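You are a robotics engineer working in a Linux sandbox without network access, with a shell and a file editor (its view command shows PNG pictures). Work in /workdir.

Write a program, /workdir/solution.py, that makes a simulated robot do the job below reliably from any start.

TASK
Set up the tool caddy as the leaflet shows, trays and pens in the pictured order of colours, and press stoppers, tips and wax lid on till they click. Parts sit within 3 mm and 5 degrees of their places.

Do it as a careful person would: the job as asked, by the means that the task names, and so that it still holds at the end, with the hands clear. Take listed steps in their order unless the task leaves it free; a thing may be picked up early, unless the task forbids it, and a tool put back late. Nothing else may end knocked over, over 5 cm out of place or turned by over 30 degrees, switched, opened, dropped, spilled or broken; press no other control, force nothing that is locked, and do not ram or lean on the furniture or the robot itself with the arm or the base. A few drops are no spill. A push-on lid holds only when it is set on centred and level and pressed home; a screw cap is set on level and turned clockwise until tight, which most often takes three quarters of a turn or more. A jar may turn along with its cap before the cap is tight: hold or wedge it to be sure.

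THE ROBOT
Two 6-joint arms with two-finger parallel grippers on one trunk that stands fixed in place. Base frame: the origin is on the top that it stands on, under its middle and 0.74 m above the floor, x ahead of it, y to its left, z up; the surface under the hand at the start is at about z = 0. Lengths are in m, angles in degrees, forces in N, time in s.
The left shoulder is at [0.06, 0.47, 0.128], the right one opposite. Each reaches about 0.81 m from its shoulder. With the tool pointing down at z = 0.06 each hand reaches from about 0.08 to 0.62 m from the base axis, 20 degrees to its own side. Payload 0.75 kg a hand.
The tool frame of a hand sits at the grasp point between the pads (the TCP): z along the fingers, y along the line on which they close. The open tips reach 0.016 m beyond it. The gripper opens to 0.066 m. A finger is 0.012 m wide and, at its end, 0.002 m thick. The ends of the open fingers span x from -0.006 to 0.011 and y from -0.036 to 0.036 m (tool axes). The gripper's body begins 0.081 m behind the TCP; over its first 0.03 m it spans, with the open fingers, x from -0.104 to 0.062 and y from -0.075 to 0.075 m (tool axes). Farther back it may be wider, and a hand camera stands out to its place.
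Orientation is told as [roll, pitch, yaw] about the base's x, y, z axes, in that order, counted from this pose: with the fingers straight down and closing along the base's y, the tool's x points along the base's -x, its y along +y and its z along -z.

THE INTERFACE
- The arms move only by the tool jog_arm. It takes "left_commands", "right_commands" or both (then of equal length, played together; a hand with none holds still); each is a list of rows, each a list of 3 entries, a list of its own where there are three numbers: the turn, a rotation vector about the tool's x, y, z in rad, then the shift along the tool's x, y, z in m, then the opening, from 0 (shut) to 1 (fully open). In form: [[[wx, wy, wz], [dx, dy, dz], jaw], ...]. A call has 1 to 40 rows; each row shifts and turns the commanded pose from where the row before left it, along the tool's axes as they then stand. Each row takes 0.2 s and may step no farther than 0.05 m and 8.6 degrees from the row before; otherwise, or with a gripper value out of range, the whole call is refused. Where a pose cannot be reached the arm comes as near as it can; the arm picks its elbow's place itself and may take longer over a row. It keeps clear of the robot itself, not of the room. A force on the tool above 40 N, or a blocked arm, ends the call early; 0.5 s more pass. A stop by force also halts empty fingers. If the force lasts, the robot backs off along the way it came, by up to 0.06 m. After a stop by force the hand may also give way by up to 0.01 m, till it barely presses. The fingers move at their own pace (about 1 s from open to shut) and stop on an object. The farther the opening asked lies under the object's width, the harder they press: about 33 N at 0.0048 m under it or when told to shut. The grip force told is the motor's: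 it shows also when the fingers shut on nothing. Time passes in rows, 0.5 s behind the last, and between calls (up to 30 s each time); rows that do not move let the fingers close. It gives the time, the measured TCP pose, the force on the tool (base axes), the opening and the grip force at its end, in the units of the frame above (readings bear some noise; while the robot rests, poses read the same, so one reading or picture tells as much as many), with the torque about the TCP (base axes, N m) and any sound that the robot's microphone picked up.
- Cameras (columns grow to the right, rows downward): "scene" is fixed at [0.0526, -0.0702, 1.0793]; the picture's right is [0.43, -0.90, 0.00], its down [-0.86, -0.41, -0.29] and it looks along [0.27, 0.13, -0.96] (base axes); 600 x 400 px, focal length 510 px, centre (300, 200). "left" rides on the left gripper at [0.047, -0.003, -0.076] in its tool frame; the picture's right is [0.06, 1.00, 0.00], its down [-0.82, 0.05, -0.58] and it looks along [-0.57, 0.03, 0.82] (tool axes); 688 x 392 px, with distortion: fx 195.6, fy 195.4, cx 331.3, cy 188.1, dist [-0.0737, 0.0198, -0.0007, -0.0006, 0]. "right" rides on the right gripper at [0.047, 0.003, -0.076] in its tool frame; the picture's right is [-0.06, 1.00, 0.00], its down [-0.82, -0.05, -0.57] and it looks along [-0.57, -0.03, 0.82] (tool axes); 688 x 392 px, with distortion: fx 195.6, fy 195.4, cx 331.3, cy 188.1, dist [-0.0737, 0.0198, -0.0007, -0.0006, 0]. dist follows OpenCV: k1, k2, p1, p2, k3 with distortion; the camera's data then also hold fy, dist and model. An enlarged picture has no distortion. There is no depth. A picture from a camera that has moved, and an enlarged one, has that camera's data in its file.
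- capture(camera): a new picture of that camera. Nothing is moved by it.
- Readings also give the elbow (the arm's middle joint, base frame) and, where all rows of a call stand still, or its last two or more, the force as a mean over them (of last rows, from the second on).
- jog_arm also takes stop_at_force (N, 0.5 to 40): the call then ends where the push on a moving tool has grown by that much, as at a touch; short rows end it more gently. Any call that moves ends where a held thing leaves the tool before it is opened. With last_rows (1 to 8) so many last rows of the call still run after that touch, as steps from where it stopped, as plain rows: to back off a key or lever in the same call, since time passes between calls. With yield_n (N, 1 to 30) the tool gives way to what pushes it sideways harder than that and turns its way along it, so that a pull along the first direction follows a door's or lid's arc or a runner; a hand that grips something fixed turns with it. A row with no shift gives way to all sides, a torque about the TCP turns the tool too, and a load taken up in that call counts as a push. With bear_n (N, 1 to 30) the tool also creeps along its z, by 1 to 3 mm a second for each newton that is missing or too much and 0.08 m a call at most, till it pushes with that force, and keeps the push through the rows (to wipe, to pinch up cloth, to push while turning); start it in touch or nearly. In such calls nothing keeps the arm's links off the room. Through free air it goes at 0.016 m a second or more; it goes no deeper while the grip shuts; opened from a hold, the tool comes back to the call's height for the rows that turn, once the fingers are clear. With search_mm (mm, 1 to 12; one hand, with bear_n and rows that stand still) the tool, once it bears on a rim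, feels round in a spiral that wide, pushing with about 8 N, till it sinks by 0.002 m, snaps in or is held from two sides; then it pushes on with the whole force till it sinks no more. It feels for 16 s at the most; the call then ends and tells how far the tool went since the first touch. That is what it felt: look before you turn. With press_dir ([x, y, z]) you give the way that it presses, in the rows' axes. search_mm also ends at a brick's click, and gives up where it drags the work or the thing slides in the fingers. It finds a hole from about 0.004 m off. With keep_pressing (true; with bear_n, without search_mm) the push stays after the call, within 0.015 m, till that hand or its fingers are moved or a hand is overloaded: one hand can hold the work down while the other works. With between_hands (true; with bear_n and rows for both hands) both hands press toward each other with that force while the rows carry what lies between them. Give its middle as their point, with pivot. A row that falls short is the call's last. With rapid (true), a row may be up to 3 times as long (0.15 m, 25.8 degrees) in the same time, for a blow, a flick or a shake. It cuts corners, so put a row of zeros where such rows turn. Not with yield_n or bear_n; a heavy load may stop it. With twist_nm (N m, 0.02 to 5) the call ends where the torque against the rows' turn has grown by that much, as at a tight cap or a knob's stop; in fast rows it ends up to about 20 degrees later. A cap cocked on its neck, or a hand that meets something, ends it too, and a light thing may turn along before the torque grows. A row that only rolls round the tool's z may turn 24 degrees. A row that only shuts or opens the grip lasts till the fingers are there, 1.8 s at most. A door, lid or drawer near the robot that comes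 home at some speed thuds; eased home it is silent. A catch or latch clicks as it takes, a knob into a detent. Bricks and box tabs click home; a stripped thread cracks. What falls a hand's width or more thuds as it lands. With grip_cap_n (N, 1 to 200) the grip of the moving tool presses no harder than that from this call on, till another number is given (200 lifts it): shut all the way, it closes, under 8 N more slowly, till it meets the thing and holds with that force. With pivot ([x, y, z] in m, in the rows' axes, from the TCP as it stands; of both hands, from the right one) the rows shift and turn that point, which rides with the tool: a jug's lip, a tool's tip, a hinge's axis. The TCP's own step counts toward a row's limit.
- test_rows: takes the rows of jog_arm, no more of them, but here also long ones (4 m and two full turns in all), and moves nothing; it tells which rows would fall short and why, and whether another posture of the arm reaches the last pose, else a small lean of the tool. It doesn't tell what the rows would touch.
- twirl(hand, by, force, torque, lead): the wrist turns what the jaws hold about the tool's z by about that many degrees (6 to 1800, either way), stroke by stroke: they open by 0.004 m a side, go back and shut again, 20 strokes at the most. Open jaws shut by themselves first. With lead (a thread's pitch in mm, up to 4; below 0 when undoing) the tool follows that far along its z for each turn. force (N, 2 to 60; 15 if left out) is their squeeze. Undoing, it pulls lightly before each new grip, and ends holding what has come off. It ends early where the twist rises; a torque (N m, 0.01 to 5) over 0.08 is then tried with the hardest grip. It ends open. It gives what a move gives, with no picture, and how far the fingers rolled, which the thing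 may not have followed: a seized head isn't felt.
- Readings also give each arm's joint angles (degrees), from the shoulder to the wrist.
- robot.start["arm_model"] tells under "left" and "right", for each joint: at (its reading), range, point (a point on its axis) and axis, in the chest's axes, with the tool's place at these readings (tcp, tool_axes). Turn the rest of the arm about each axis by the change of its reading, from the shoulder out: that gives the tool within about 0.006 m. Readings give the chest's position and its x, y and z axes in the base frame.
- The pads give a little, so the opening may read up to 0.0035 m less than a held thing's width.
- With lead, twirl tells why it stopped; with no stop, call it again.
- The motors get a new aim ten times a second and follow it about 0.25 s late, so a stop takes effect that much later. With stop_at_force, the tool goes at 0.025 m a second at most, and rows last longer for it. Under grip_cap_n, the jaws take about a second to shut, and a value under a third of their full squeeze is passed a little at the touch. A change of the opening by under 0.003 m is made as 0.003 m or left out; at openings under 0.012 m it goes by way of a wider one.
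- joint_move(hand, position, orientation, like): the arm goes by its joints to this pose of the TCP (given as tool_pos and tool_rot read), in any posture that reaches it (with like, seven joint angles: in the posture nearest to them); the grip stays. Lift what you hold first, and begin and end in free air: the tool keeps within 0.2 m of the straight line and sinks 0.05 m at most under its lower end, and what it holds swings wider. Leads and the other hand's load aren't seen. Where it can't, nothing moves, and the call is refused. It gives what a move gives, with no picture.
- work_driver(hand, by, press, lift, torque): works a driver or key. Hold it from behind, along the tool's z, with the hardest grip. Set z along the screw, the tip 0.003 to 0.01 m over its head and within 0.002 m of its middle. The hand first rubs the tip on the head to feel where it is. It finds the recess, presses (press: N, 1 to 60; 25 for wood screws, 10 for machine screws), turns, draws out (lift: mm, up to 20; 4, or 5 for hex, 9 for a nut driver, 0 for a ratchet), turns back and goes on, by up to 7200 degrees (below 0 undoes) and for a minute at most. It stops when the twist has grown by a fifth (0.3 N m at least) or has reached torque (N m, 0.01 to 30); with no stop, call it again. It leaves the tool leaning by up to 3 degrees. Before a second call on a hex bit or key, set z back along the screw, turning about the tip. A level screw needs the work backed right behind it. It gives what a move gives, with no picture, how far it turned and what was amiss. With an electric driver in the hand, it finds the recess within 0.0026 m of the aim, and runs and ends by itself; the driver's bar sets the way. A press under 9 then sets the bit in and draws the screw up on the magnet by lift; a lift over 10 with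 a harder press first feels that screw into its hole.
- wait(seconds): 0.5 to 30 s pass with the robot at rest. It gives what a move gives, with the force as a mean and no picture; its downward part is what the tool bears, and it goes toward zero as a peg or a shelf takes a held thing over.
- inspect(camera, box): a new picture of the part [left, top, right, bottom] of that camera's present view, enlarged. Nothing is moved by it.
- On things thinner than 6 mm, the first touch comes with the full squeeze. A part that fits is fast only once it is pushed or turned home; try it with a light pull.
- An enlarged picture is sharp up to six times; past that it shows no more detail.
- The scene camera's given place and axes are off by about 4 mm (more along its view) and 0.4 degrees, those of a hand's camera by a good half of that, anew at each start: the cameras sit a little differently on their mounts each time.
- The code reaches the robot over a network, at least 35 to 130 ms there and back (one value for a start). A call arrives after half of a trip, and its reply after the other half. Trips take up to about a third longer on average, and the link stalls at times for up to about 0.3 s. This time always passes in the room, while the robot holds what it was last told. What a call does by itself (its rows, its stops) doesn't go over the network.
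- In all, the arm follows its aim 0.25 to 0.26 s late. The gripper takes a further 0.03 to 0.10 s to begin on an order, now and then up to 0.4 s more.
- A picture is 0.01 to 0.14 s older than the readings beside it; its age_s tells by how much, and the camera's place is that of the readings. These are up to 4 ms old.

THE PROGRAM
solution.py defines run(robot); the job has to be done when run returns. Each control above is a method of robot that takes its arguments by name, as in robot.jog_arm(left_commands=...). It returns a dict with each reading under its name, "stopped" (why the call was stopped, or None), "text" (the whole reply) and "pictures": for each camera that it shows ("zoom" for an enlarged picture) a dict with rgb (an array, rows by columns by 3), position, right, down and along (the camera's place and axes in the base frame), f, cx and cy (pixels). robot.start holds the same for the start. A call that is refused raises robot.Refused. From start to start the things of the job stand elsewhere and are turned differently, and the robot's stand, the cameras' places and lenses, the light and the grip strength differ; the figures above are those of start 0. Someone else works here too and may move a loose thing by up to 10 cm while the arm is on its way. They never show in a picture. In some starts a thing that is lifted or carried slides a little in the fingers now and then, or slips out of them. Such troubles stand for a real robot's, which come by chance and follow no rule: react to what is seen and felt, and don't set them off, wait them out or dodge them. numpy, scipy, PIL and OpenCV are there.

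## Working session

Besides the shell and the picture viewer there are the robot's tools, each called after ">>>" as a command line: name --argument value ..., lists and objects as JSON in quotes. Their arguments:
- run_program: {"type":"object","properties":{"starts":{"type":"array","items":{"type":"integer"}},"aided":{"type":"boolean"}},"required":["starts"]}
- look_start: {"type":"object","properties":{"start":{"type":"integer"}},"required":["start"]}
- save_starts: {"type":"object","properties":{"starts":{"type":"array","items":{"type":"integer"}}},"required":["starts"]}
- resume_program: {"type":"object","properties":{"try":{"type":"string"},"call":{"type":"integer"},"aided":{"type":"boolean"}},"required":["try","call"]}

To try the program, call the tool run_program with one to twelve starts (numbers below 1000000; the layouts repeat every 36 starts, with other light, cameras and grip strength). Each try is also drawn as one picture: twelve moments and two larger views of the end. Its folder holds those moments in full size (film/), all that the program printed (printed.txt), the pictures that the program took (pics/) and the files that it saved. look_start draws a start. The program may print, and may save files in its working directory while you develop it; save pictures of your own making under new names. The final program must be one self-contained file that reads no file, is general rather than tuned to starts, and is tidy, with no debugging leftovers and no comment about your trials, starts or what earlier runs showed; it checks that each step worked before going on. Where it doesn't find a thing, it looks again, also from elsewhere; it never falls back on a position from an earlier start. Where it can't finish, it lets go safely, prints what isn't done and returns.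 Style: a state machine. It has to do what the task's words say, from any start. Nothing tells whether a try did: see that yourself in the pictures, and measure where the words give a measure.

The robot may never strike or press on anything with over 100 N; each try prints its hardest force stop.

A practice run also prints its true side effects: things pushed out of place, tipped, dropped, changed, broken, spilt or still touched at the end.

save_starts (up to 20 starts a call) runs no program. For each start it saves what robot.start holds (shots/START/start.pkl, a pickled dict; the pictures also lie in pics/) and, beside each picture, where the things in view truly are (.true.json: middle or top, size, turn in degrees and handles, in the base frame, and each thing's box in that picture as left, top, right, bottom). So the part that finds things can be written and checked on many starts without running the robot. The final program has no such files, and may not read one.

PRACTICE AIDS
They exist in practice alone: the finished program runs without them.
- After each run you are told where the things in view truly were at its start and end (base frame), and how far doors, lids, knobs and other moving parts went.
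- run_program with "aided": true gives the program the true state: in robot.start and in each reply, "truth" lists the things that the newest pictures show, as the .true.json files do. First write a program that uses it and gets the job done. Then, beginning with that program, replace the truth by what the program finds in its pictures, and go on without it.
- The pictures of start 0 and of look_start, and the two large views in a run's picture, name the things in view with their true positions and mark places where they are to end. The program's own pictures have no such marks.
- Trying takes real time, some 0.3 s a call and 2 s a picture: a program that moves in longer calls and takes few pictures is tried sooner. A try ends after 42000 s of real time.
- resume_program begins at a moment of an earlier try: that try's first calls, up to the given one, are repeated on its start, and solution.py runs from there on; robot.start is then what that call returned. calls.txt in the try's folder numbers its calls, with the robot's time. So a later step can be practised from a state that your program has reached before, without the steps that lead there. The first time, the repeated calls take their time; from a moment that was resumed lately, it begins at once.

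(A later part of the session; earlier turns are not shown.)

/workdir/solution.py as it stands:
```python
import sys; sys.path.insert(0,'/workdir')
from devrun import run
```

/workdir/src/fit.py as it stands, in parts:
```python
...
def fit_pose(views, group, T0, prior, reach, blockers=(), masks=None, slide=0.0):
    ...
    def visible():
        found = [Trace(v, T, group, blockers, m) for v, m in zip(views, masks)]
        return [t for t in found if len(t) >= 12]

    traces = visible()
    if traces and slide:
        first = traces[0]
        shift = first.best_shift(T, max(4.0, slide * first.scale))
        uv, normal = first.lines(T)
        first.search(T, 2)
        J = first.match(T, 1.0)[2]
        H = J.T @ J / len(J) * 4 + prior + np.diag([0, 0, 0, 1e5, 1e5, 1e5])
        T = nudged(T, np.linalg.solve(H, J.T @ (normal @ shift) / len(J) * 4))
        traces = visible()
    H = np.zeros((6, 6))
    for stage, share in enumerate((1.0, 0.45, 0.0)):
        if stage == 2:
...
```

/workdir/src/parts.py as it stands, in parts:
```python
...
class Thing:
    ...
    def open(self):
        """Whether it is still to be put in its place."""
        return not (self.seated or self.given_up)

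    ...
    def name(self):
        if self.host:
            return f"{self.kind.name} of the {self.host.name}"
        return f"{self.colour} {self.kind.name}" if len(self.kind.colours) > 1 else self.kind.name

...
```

```bash
cd /workdir && cat src/world.py
```

```text
from sight import *

# ------------------------------------------------------ the room and routes

FIRST_MARGIN, TRAVEL_MARGIN = 0.045, 0.018
CLUTTER_HEIGHT, NEAREST_WALL = 0.12, 0.65
MAP_LOW, MAP_HIGH, MAP_CELL = np.array([-0.1, -0.85]), np.array([0.85, 0.95]), 0.004


def block(T, low, high):
    """An obstacle: the pose of a box's middle and half its size."""
    return T @ pose(None, np.add(low, high) / 2), np.subtract(high, low) / 2


def block_corners(box):
    return apply(box[0], box_points(-box[1], box[1], 10.0))


def beam(a, b, radius):
    along = unit(b - a)
    side = unit(np.cross(along, [0.01, 0.02, 1]))
    return block(pose(np.c_[along, side, np.cross(along, side)], a), [-radius] * 3,
                 [np.linalg.norm(b - a) + radius, radius, radius])


def distances(P, boxes):
    """The distance from each point to the nearest box; inside one, it is below zero."""
    frames, halves = np.array([b[0] for b in boxes]), np.array([b[1] for b in boxes])
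    beyond = np.abs((P - frames[:, None, :3, 3]) @ frames[:, :3, :3]) - halves[:, None]
    return (np.linalg.norm(np.maximum(beyond, 0), axis=2) + np.minimum(beyond.max(2), 0)).min(0)


HAND_BODY = np.vstack([box_points(low, high, 0.02) for low, high in HAND_BOXES])


def hand_points(opening):
    """Points over the hand in its own frame, and the room that each one needs."""
    heights = np.array([15.3, 9, 2, -8, -20, -32, -45, -62]) * MM
    fingers = np.stack([finger_corners(opening, side, heights).reshape(2, -1, 3) for side in (-1, 1)], 1)
    fingers = np.vstack([(fingers[0] + s * (fingers[1] - fingers[0])).reshape(-1, 3) for s in (0, 1 / 3, 2 / 3, 1)])
    need = np.r_[0.0008 + 0.07 * (FINGER_END[2] - fingers[:, 2]), np.full(len(HAND_BODY), 0.008)]
    return np.vstack([fingers, HAND_BODY]), need


class World:
    """What is known of the table, and routes for the arms that keep clear of it."""

    def __init__(self, arms):
        self.arms, self.things = arms, []
        self.caddy = self.leaflet = self.clutter = None
        self.middle, self.wall = 0.0, NEAREST_WALL
        self.pen_rest = {}
        self.margin = FIRST_MARGIN
        self.random = np.random.default_rng(0)
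        self.hands, self.open_hand = {}, hand_points(FULL_OPENING)[0][::3]

    def other(self, arm):
        return self.arms[arm is self.arms[0]]

    def fixtures(self):
        """The robot's mast and feet, and the leaflet."""
        star = [rz(turn * RAD) for turn in (0, 45, 90, 135)]
        boxes = [block(pose(R), [-0.051, -0.021, 0], [0.051, 0.021, 0.033]) for R in star]
        boxes += [block(np.eye(4), [-0.034, -0.034, 0], [0.034, 0.034, 0.095]),
                  block(np.eye(4), [-0.022, -0.022, 0], [0.022, 0.022, 1.2])]
        for arm in self.arms:
            foot = arm.chain.shoulder * [1, 1, 0]
            boxes += [block(pose(R, foot), [-0.1, -0.042, 0], [0.1, 0.042, 0.015]) for R in star]
            boxes.append(block(pose(None, foot), [-0.06, -0.06, 0], [0.06, 0.06, 0.17]))
        if self.leaflet is not None:
            boxes.append(block(self.leaflet, [-0.216, -0.006, -0.17], [0.216, 0.303, 0.006]))
        return boxes

    def surroundings(self):
        """The wall, and the room that other kits' leaflets take on either side."""
        sheets = [pose(SHEET_LEAN, [self.wall - before, self.middle + side, 0])
                  for before, side in ((0.23, -0.9), (0.38, 0.97))]
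        return ([block(np.eye(4), [self.wall - 0.005, -2, 0], [self.wall + 0.5, 2, 2])]
                + [block(T, [-0.3, -0.006, -0.17], [0.3, 0.303, 0.03]) for T in sheets])

    def in_area(self, point):
        """Whether a point lies in this job's part of the table."""
        return -0.05 < point[0] < self.wall and abs(point[1] - self.middle) < 0.63

    def arm_blocks(self, arm, q):
        """The boxes round an arm in a posture."""
        _, points, tool = arm.chain.frames(q)
        return ([beam(points[1], points[2], 0.05), beam(points[2], points[3], 0.045),
                 block(tool, [-0.03, -0.06, -0.08], [0.03, 0.06, 0.016])] + [block(tool, *b) for b in HAND_BOXES])

    def caddy_blocks(self):
        if self.caddy is None:
            return []
        return [block(self.caddy, [-0.132, -0.083, 0], [0.132, 0.083, 0.018]),
                block(self.caddy, [-0.132, 0.03, 0], [0.054, 0.083, 0.034])]

    def obstacles(self, arm, skip=()):
        """The boxes that an arm has to keep clear of once the other one is parked."""
        boxes = self.fixtures() + self.surroundings() + self.caddy_blocks() + sum(self.pen_rest.values(), [])
        boxes += self.arm_blocks(self.other(arm), self.other(arm).parking)
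        return boxes + [t.block(t.T) for t in self.things if t.T is not None and t not in skip and t is not arm.thing]

    def free(self, P, boxes):
        """The distance from each point to the table, the boxes and whatever else stands about."""
        low, high = P.min(0) - 0.1, P.max(0) + 0.1
        spans = [(T[:3, 3], np.abs(T[:3, :3]) @ half) for T, half in boxes]
        near = [box for box, (at, span) in zip(boxes, spans) if (at + span > low).all() and (at - span < high).all()]
        room = np.minimum(P[:, 2], distances(P, near) if near else 0.1)
        if self.clutter is None:
            return room
        beside = sample(self.clutter, (P[:, :2] - MAP_LOW) / MAP_CELL)
        return np.minimum(room, np.hypot(beside, np.maximum(P[:, 2] - CLUTTER_HEIGHT, 0)))

    def room(self, arm, q, boxes, opening, load=None, care=1.0):
        """How much more room than care times its need the arm has at q; load is the points of what it holds."""
        key = round(opening, 3)
        if key not in self.hands:
            self.hands[key] = hand_points(key)
        P, need = self.hands[key]
        _, joints, T = arm.chain.frames(q + arm.zeros)
        forearm = apply(arm.stand, joints[3] + np.linspace(0, 0.8, 8)[:, None] * (joints[2] - joints[3]))
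        if load is not None:
            P, need = np.vstack([P, load]), np.r_[need, np.full(len(load), 0.002)]
        P, need = np.vstack([apply(arm.stand @ T, P), forearm]), np.r_[care * need, np.full(len(forearm), 0.05)]
        return float(min((self.free(P, boxes) - need).min(), self.barred(apply(T, self.open_hand))))

    def barred(self, P):
        """How far these points of a hand stay outside the domes that the robot keeps clear round its feet and mast."""
        domes = np.array([[*arm.chain.shoulder[:2], 0.08, 0.121] for arm in self.arms] + [[0, 0, 0.1, 0.06]])
        d = P - domes[:, None, :3]
        d[..., 2] = np.maximum(d[..., 2], 0)
        return (np.linalg.norm(d, axis=2).min(1) - domes[:, 3]).min()

    def route(self, arm, goal, opening, boxes):
        """Joint readings that take the arm to the goal with room to spare, or None."""
        load = apply(arm.hold, arm.thing.kind.skin) if arm.thing else None
        room = lambda q: self.room(arm, q, boxes, opening, load)

        def way_out(q):
            T, best = arm.tool(q), (room(q), [q])
            for way in (Z, unit(Z - T[:3, 2]), -T[:3, 2], unit(Z + unit((arm.chain.shoulder - T[:3, 3]) * [1, 1, 0]))):
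                path, least = [q], min(room(q), 0) - 0.002
                while best[0] < self.margin and len(path) < 16:
                    step = arm.solve(shifted(T, way * 0.012 * len(path)), 0)
                    if step is None or np.abs(step - path[-1]).max() > 0.4 or room(step) < least:
                        break
                    path = path + [step]
                    best = max(best, (room(step) - 0.0002 * len(path), path), key=lambda b: b[0])
            return best

        (first, up), (last, down) = way_out(arm.q), way_out(goal)
        margin = min(self.margin, first, last) - 0.003

        def clear(a, b):
            count = int(np.abs(b - a) @ [0.6, 0.6, 0.45, 0.2, 0.25, 0.12] / 0.025) + 2
            return all(room(a + (b - a) * k / count) >= margin for k in self.random.permutation(np.arange(1, count)))

        a, b = up[-1], down[-1]
        for vias in self.detours(arm, a, b):
            stops = [a] + vias + [b]
            if all(room(q) >= margin for q in vias) and all(clear(p, q) for p, q in zip(stops, stops[1:])):
                corners = [q for via in vias for q in (via, via)]
                return up[1:] + [a] * (len(up) > 1) + corners + [b] * (len(down) > 1) + down[::-1]
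        return None

    def reach(self, arm, goal, opening=None):
        """Takes an arm to a posture, after the other one has been parked; tells whether there was a way."""
        path = None if goal is None else self.route(arm, goal, max(arm.width, opening or 0), self.obstacles(arm))
        if path is not None:
            self.park(self.other(arm))
            arm.follow(path + [goal], opening)
        return path is not None

    def travel(self, arm, tool, opening=None):
        """Takes an arm to a pose of its tool."""
        if not self.reach(arm, arm.solve(tool, 0), opening):
            trace("no way", arm.name, arm.q / RAD, tool[:3, 3] * 1000, arm.solve(tool, 0) is not None)
            raise Setback("there is no free way")

    def lowest(self, arm):
        """The tool's pose straight below its present one at which the part in the hand is about to touch."""
        boxes, load, tool = self.obstacles(arm), apply(arm.hold, arm.thing.kind.skin), arm.tool()
        while True:
            q = arm.solve(shifted(tool, -0.002 * Z), 0)
            if q is None or self.room(arm, q, boxes, arm.width, load) <= -0.002:
                return tool
            tool = shifted(tool, -0.002 * Z)

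    def park(self, arm):
        if np.abs(arm.q - arm.parking).max() > 5 * RAD:
            other = self.other(arm)
            path = self.route(arm, arm.parking, arm.width, self.obstacles(arm) + self.arm_blocks(other, other.q))
            if path is None:
                raise Setback(f"the {arm.name} arm can't get clear")
            arm.follow(path + [arm.parking])

    def detours(self, arm, a, b):
        """Lists of stops between two postures, the shortest first."""
        yield []
        raised = lambda q, by: arm.solve(shifted(arm.tool(q), by))
        options = []
        for height in (0.03, 0.06, 0.1, 0.15, 0.22):
            for back in (0, 0.07, 0.14):
                by = np.array([-back, 0, height])
                options += [[raised(a + (b - a) * s, by)] for s in (0.5, 0.25, 0.75)]
                options += [[raised(a, by)], [raised(b, by)], [raised(a, by), raised(b, by)]]
        for _ in range(150):
            stops = a + (b - a) * np.sort(self.random.random((2, 1)), 0)
            stops += self.random.normal([0, -0.3, 0, 0, 0, 0], 0.35, (2, 6))
            options.append([arm.solve(arm.tool(q)) for q in stops])
        length = lambda vias: np.linalg.norm(np.diff([a] + vias + [b], axis=0) * [3, 3, 3, 1, 1, 1], axis=1).sum()
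        hubs = [arm.parking] + [arm.solve(pose(TOOL_DOWN, [0.3, arm.chain.shoulder[1] * s, 0.3])) for s in (0.6, 0.2)]
        for hub in (hub for hub in hubs if hub is not None):
            options += [[hub], [np.r_[hub[:3], a[3:]], np.r_[hub[:3], b[3:]]]]
        yield from sorted((vias for vias in options if all(q is not None for q in vias)), key=length)

    def in_sight(self, eye, point, boxes):
        """Whether no box stands between the eye and the point."""
        steps = np.linspace(0.012, 0.4, 50)
        line = point + steps[steps < np.linalg.norm(eye - point), None] * unit(eye - point)
        return distances(line, boxes).min() > 0.001

    def vantages(self, arm, target, distance, tilts, skip=(), lowest=0.0):
        """Postures from which the camera sees a target, with the direction from the target to the camera."""
        boxes, found = self.obstacles(arm), []
        screens = self.obstacles(arm, skip)
        for tilt in tilts:
            for bearing in range(0, 360, 30) if tilt else [0]:
                way = rz(bearing * RAD) @ ry(tilt * RAD) @ Z
                eye = target + distance * way
                if self.in_sight(eye, target, screens):
                    poses = [arm.aimed(eye, target, rz(roll * RAD) @ X) for roll in range(10, 360, 30)]
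                    found += [(arm.solve(T), way) for T in poses if T[2, 3] > lowest]
        found = [(q, way) for q, way in found if q is not None]
        return found, lambda q: self.room(arm, q, boxes, FULL_OPENING) > self.margin + 0.003

    def screen(self, view, skip=(), caddy=True):
        """The pixels of a view that the robot, the leaflet, the caddy and the known parts cover."""
        boxes = self.fixtures() + (self.caddy_blocks() if caddy else [])
        boxes += self.arm_blocks(self.other(view.arm), self.other(view.arm).parking)
        _, joints, _ = view.arm.chain.frames(view.q)
        bodies = [block_corners(b) for b in boxes + [beam(joints[1], joints[2], 0.045)]]
        bodies += [apply(t.T, t.kind.hull) for t in self.things if t.T is not None and t not in skip]
        return cover(view, bodies, 2) | finger_mask(view)

    def put(self, thing, T):
        """Notes where a part lies, and the piece of the rest under a pen that lies on it."""
        thing.T = T
        if thing.kind is PEN and abs(T[2, 2]) < 0.1 and abs(T[2, 3] - PEN_REST_FLOOR - 0.007) < 0.003:
            foot = pose(rz(heading(T[:3, 2])), T[:3, 3] * [1, 1, 0])
            self.pen_rest[thing] = [block(foot, [x0, -0.03, 0], [x1, 0.03, z]) for x0, x1, z in PEN_REST]
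        if self.clutter is not None:
            self.unclutter(thing)

    def put_caddy(self, T):
        """Notes where the caddy stands, with what is seated on it."""
        for thing in self.things:
            if thing.seated:
                thing.T = T @ inv(self.caddy) @ thing.T
        self.caddy = T

    def postpone(self, thing):
        """Lets the other parts of its kind go first."""
        kinds = [t.kind for t in self.things]
        self.things.sort(key=lambda t: (kinds.index(t.kind), t is thing))

    def place_of(self, thing):
        """The pose that a part is to have."""
        host = thing.host
        return (self.caddy if not host else host.T if host.seated else self.place_of(host)) @ thing.seat

    def bodies(self, skip=()):
        """The shapes and poses of the caddy and what is seated on it."""
        return [(CADDY.shape, self.caddy)] + [(t.kind.shape, t.T) for t in self.things if t.seated and t not in skip]

    def assembly(self):
        """The same in the caddy's own frame."""
        return [(shape, inv(self.caddy) @ T) for shape, T in self.bodies()]

    def map_clutter(self, views, caddies):
        """Notes where coloured things stand that aren't the job's; the caddy may have had any of these poses."""
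        shape = tuple(((MAP_HIGH - MAP_LOW) / MAP_CELL).astype(int)[::-1])
        own = [block_corners(b) for b in sum(self.pen_rest.values(), [])] + [apply(T, CADDY.corners) for T in caddies]
        masks = [cv2.dilate(self.screen(v) | cover(v, own), np.ones((19, 19), np.uint8)) for v in views]
        image, seen = flatten(views, pose(None, np.r_[MAP_LOW, 0]), shape, MAP_CELL, masks)
        _, saturation, value = hsv(image)
        there = (seen & (saturation > 0.33) & (value > 0.2)).astype(np.uint8)
        there = cv2.morphologyEx(there, cv2.MORPH_OPEN, np.ones((3, 3), np.uint8))
        self.clutter = cv2.distanceTransform(1 - there, cv2.DIST_L2, 5) * MAP_CELL

    def unclutter(self, thing):
        """Forgets a patch of clutter that has turned out to be this part."""
        there = (self.clutter == 0).astype(np.uint8)
        count, labels = cv2.connectedComponents(there)
        for cells in (np.argwhere(labels == k) for k in range(1, count)):
            away = distances(level(MAP_LOW + cells[:, ::-1] * MAP_CELL, thing.middle[2]), [thing.block(thing.T)])
            if away.min() < 0.005 and away.max() < 0.05:
                there[tuple(cells.T)] = 0
        self.clutter = cv2.distanceTransform(1 - there, cv2.DIST_L2, 5) * MAP_CELL
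```

```bash
cd /workdir && cat build.py && python build.py && wc -l solution.py && awk 'length>120' solution.py | wc -l && grep -n "trace\b\|trace_\|print(\|open(\|pickle\|import " solution.py | head -30; sed -n 1,40p solution.py; cat > names.py <<'EOF'
import ast,builtins,symtable,sys,re
src=open(sys.argv[1]).read(); top=symtable.symtable(src,'s','exec')
defined={s.get_name() for s in top.get_symbols() if s.is_assigned() or s.is_imported() or s.is_namespace()}
used=set()
def walk(t):
    for s in t.get_symbols():
        if s.is_referenced() and (s.is_global() or t is top): used.add(s.get_name())
        if t.get_type()=='function' and s.is_local() and not s.is_referenced() and not s.is_parameter() and s.get_name()!='_':
            if not any(s.get_name() in c.get_frees() for c in t.get_children() if c.get_type()=='function'): print('unused local',t.get_name(),s.get_name())
    for c in t.get_children(): walk(c)
walk(top)
print('undefined',used-defined-set(dir(builtins))); print('unused',defined-used)
tree=ast.parse(src)
attrs={n.attr for n in ast.walk(tree) if isinstance(n,ast.Attribute) and isinstance(n.ctx,ast.Load)}
for c in ast.walk(tree):
    if isinstance(c,ast.ClassDef):
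        for f in c.body:
            if isinstance(f,ast.FunctionDef) and f.name not in attrs and not f.name.startswith('__'): print('unused method',c.name,f.name)
print('stored only',{n.attr for n in ast.walk(tree) if isinstance(n,ast.Attribute) and isinstance(n.ctx,ast.Store)}-attrs)
EOF
python names.py solution.py
```

```text
import re,sys
HEAD='''"""Sets up the tool caddy as its leaflet shows.

The hand cameras find the caddy, the leaflet and the parts by fitting models of their edges, and the
caddy also serves to calibrate both arms. A state machine (Job) then takes the parts in the leaflet's
order: trays, stoppers, wax pot, lid, pens, tips. It measures each hold and each seat before a part goes
in, presses till it hears the click, looks at the result, and after a setback looks again and goes on.

Lengths are in m and angles in rad unless marked; poses are 4 x 4 matrices in the base frame.
"""
'''
out=[]
for name in 'geom fit parts arm sight world plan look job'.split():
    lines=[l for l in open(f'src/{name}.py').read().split('\n') if not re.match(r'from \w+ import \*',l) and not re.match(r'\s*trace(_fit|_view|_sound|_move|_call)?\(',l)]
    out.append('\n'.join(lines).strip('\n'))
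text=HEAD+'\n\n\n'.join(out)+'\n'
compile(text,'solution.py','exec')
open(sys.argv[1] if len(sys.argv)>1 else 'solution.py','w').write(text)
print(len(text.split('\n')),'lines;',sum(len(l)>120 for l in text.split('\n')),'over 120')
2603 lines; 0 over 120
2602 solution.py
0
10:import contextlib
11:import itertools
12:import math
14:import cv2
15:import numpy as np
617:        return min(self.alike(T), key=lambda A: -np.trace(A[:3, :3].T @ other[:3, :3]))
678:    def open(self):
1771:        like = lambda g, arm, R: g.arm is arm and np.trace(R.T @ (T @ g.G)[:3, :3]) > 1 + 2 * math.cos(20 * RAD)
2553:        print(f"{self.thing.name if self.thing else 'job'}: {why}")
2589:            print("Nothing is done.")
2591:            print("Not done: " + ", ".join(left) if left else "The caddy is set up.")
"""Sets up the tool caddy as its leaflet shows.

The hand cameras find the caddy, the leaflet and the parts by fitting models of their edges, and the
caddy also serves to calibrate both arms. A state machine (Job) then takes the parts in the leaflet's
order: trays, stoppers, wax pot, lid, pens, tips. It measures each hold and each seat before a part goes
in, presses till it hears the click, looks at the result, and after a setback looks again and goes on.

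Lengths are in m and angles in rad unless marked; poses are 4 x 4 matrices in the base frame.
"""
import contextlib
import itertools
import math

import cv2
import numpy as np

# ---------------------------------------------------------------- geometry

RAD = math.pi / 180
X, Y, Z = np.eye(3)
TOOL_DOWN = np.diag([-1.0, 1.0, -1.0])


def unit(v):
    v = np.asarray(v, float)
    return v / (np.linalg.norm(v) + 1e-12)


def rot(w):
    """Rotation matrix of a rotation vector."""
    return cv2.Rodrigues(np.asarray(w, float).reshape(3, 1))[0]


def rotvec(R):
    return cv2.Rodrigues(np.ascontiguousarray(R[:3, :3], float))[0].ravel()


def rx(a):
    c, s = math.cos(a), math.sin(a)
    return np.array([[1, 0, 0], [0, c, -s], [0, s, c]])
unused local fit_pose uv
unused local fit_pose share
unused local finger_corners inner
unused local finger_corners outer
unused local colour_masks saturation
unused local finger_mask tool
unused local finger_mask heights
unused local find_leaflet standing
unused local find_leaflet step
unused local find_leaflet turn
unused local find_leaflet x
unused local find_leaflet y
unused local find_leaflet now
unused local read_order hue
unused local read_order saturation
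unused local on_its_ground across
unused local outline_guesses middle
unused local sightings most
unused local hand_points heights
unused local free low
unused local free high
unused local put foot
unused local map_clutter own
unused local entry edge
unused local entry axis
unused local __init__ placed
unused local clear reserve
unused local over_table room
unused local by_table seconds
unused local by_table far
unused local rough_caddies arm
unused local find_parts colour
unused local find_parts rests
unused local held slides
undefined set()
unused {'run'}
stored only set()
```

View /workdir/runs/058_start3579/film.png

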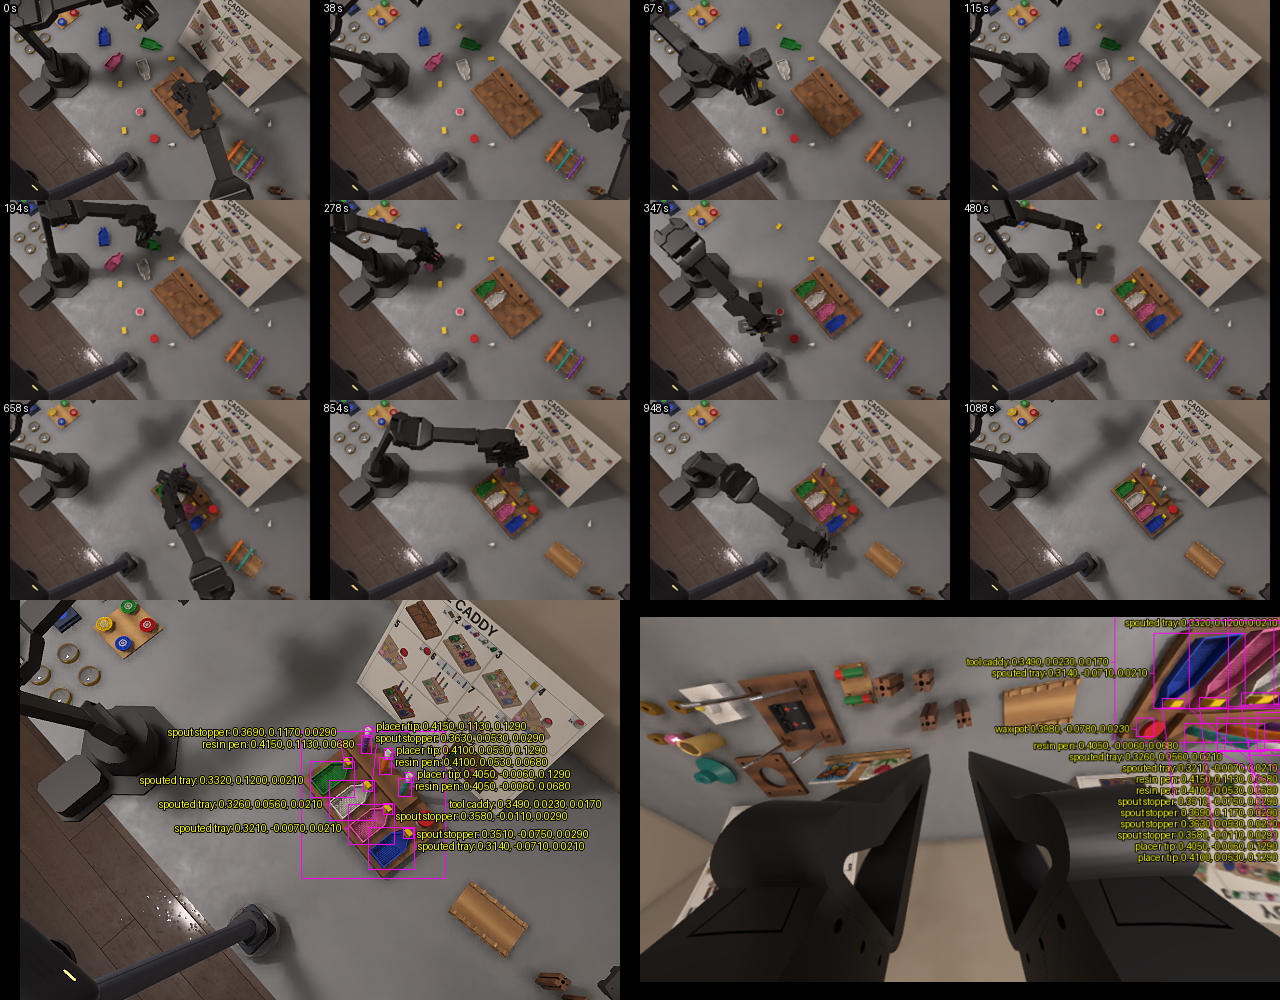

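```bash
cd /workdir && python - <<'EOF'
import ast
t=ast.parse(open('solution.py').read())
for f in ast.walk(t):
    if isinstance(f,ast.FunctionDef):
        st={n.id for n in ast.walk(f) if isinstance(n,ast.Name) and isinstance(n.ctx,ast.Store)}|{a.arg for a in f.args.args}
        ld={n.id for n in ast.walk(f) if isinstance(n,ast.Name) and isinstance(n.ctx,ast.Load)}
        if st-ld-{'_','self'}: print(f.name,st-ld-{'_','self'})
EOF
sed -i 's/        uv, normal = first.lines(T)/        _, normal = first.lines(T)/' src/fit.py; python build.py; grep -n "#" solution.py | grep -v "# ---"; cp solution.py built_059.py; python -c "print([3024+37*k for k in range(16,28)])"
```

```text
fit_pose {'uv'}
2603 lines; 0 over 120
524:# The rest's rails and plate: from and to where along a pen that lies on it, and their height.
708:# Sections of a finger: z, the span in x, and its inner and outer face beyond the opening.
741:    # Prior spreads: the stand's shift and turn, the joints' zeros, the camera's shift and turn.
760:    # Kinematics
794:    # Friction
812:    # Commands
927:    # Pictures
961:# Hue (degrees), the spread allowed in it, and the least saturation, with the table taken as grey.
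1156:# The leaflet's frame lies in the middle of its lower edge: x to the reader's right, y up the sheet.
1159:# Printed areas, in mm from the top left corner, with their darkness.
1938:    # The caddy
2004:    # The leaflet
2034:    # The parts
2196:    # Getting ready
2242:    # Taking a part
2328:    # Putting it in its place
2502:    # After a setback
[3616, 3653, 3690, 3727, 3764, 3801, 3838, 3875, 3912, 3949, 3986, 4023]
```

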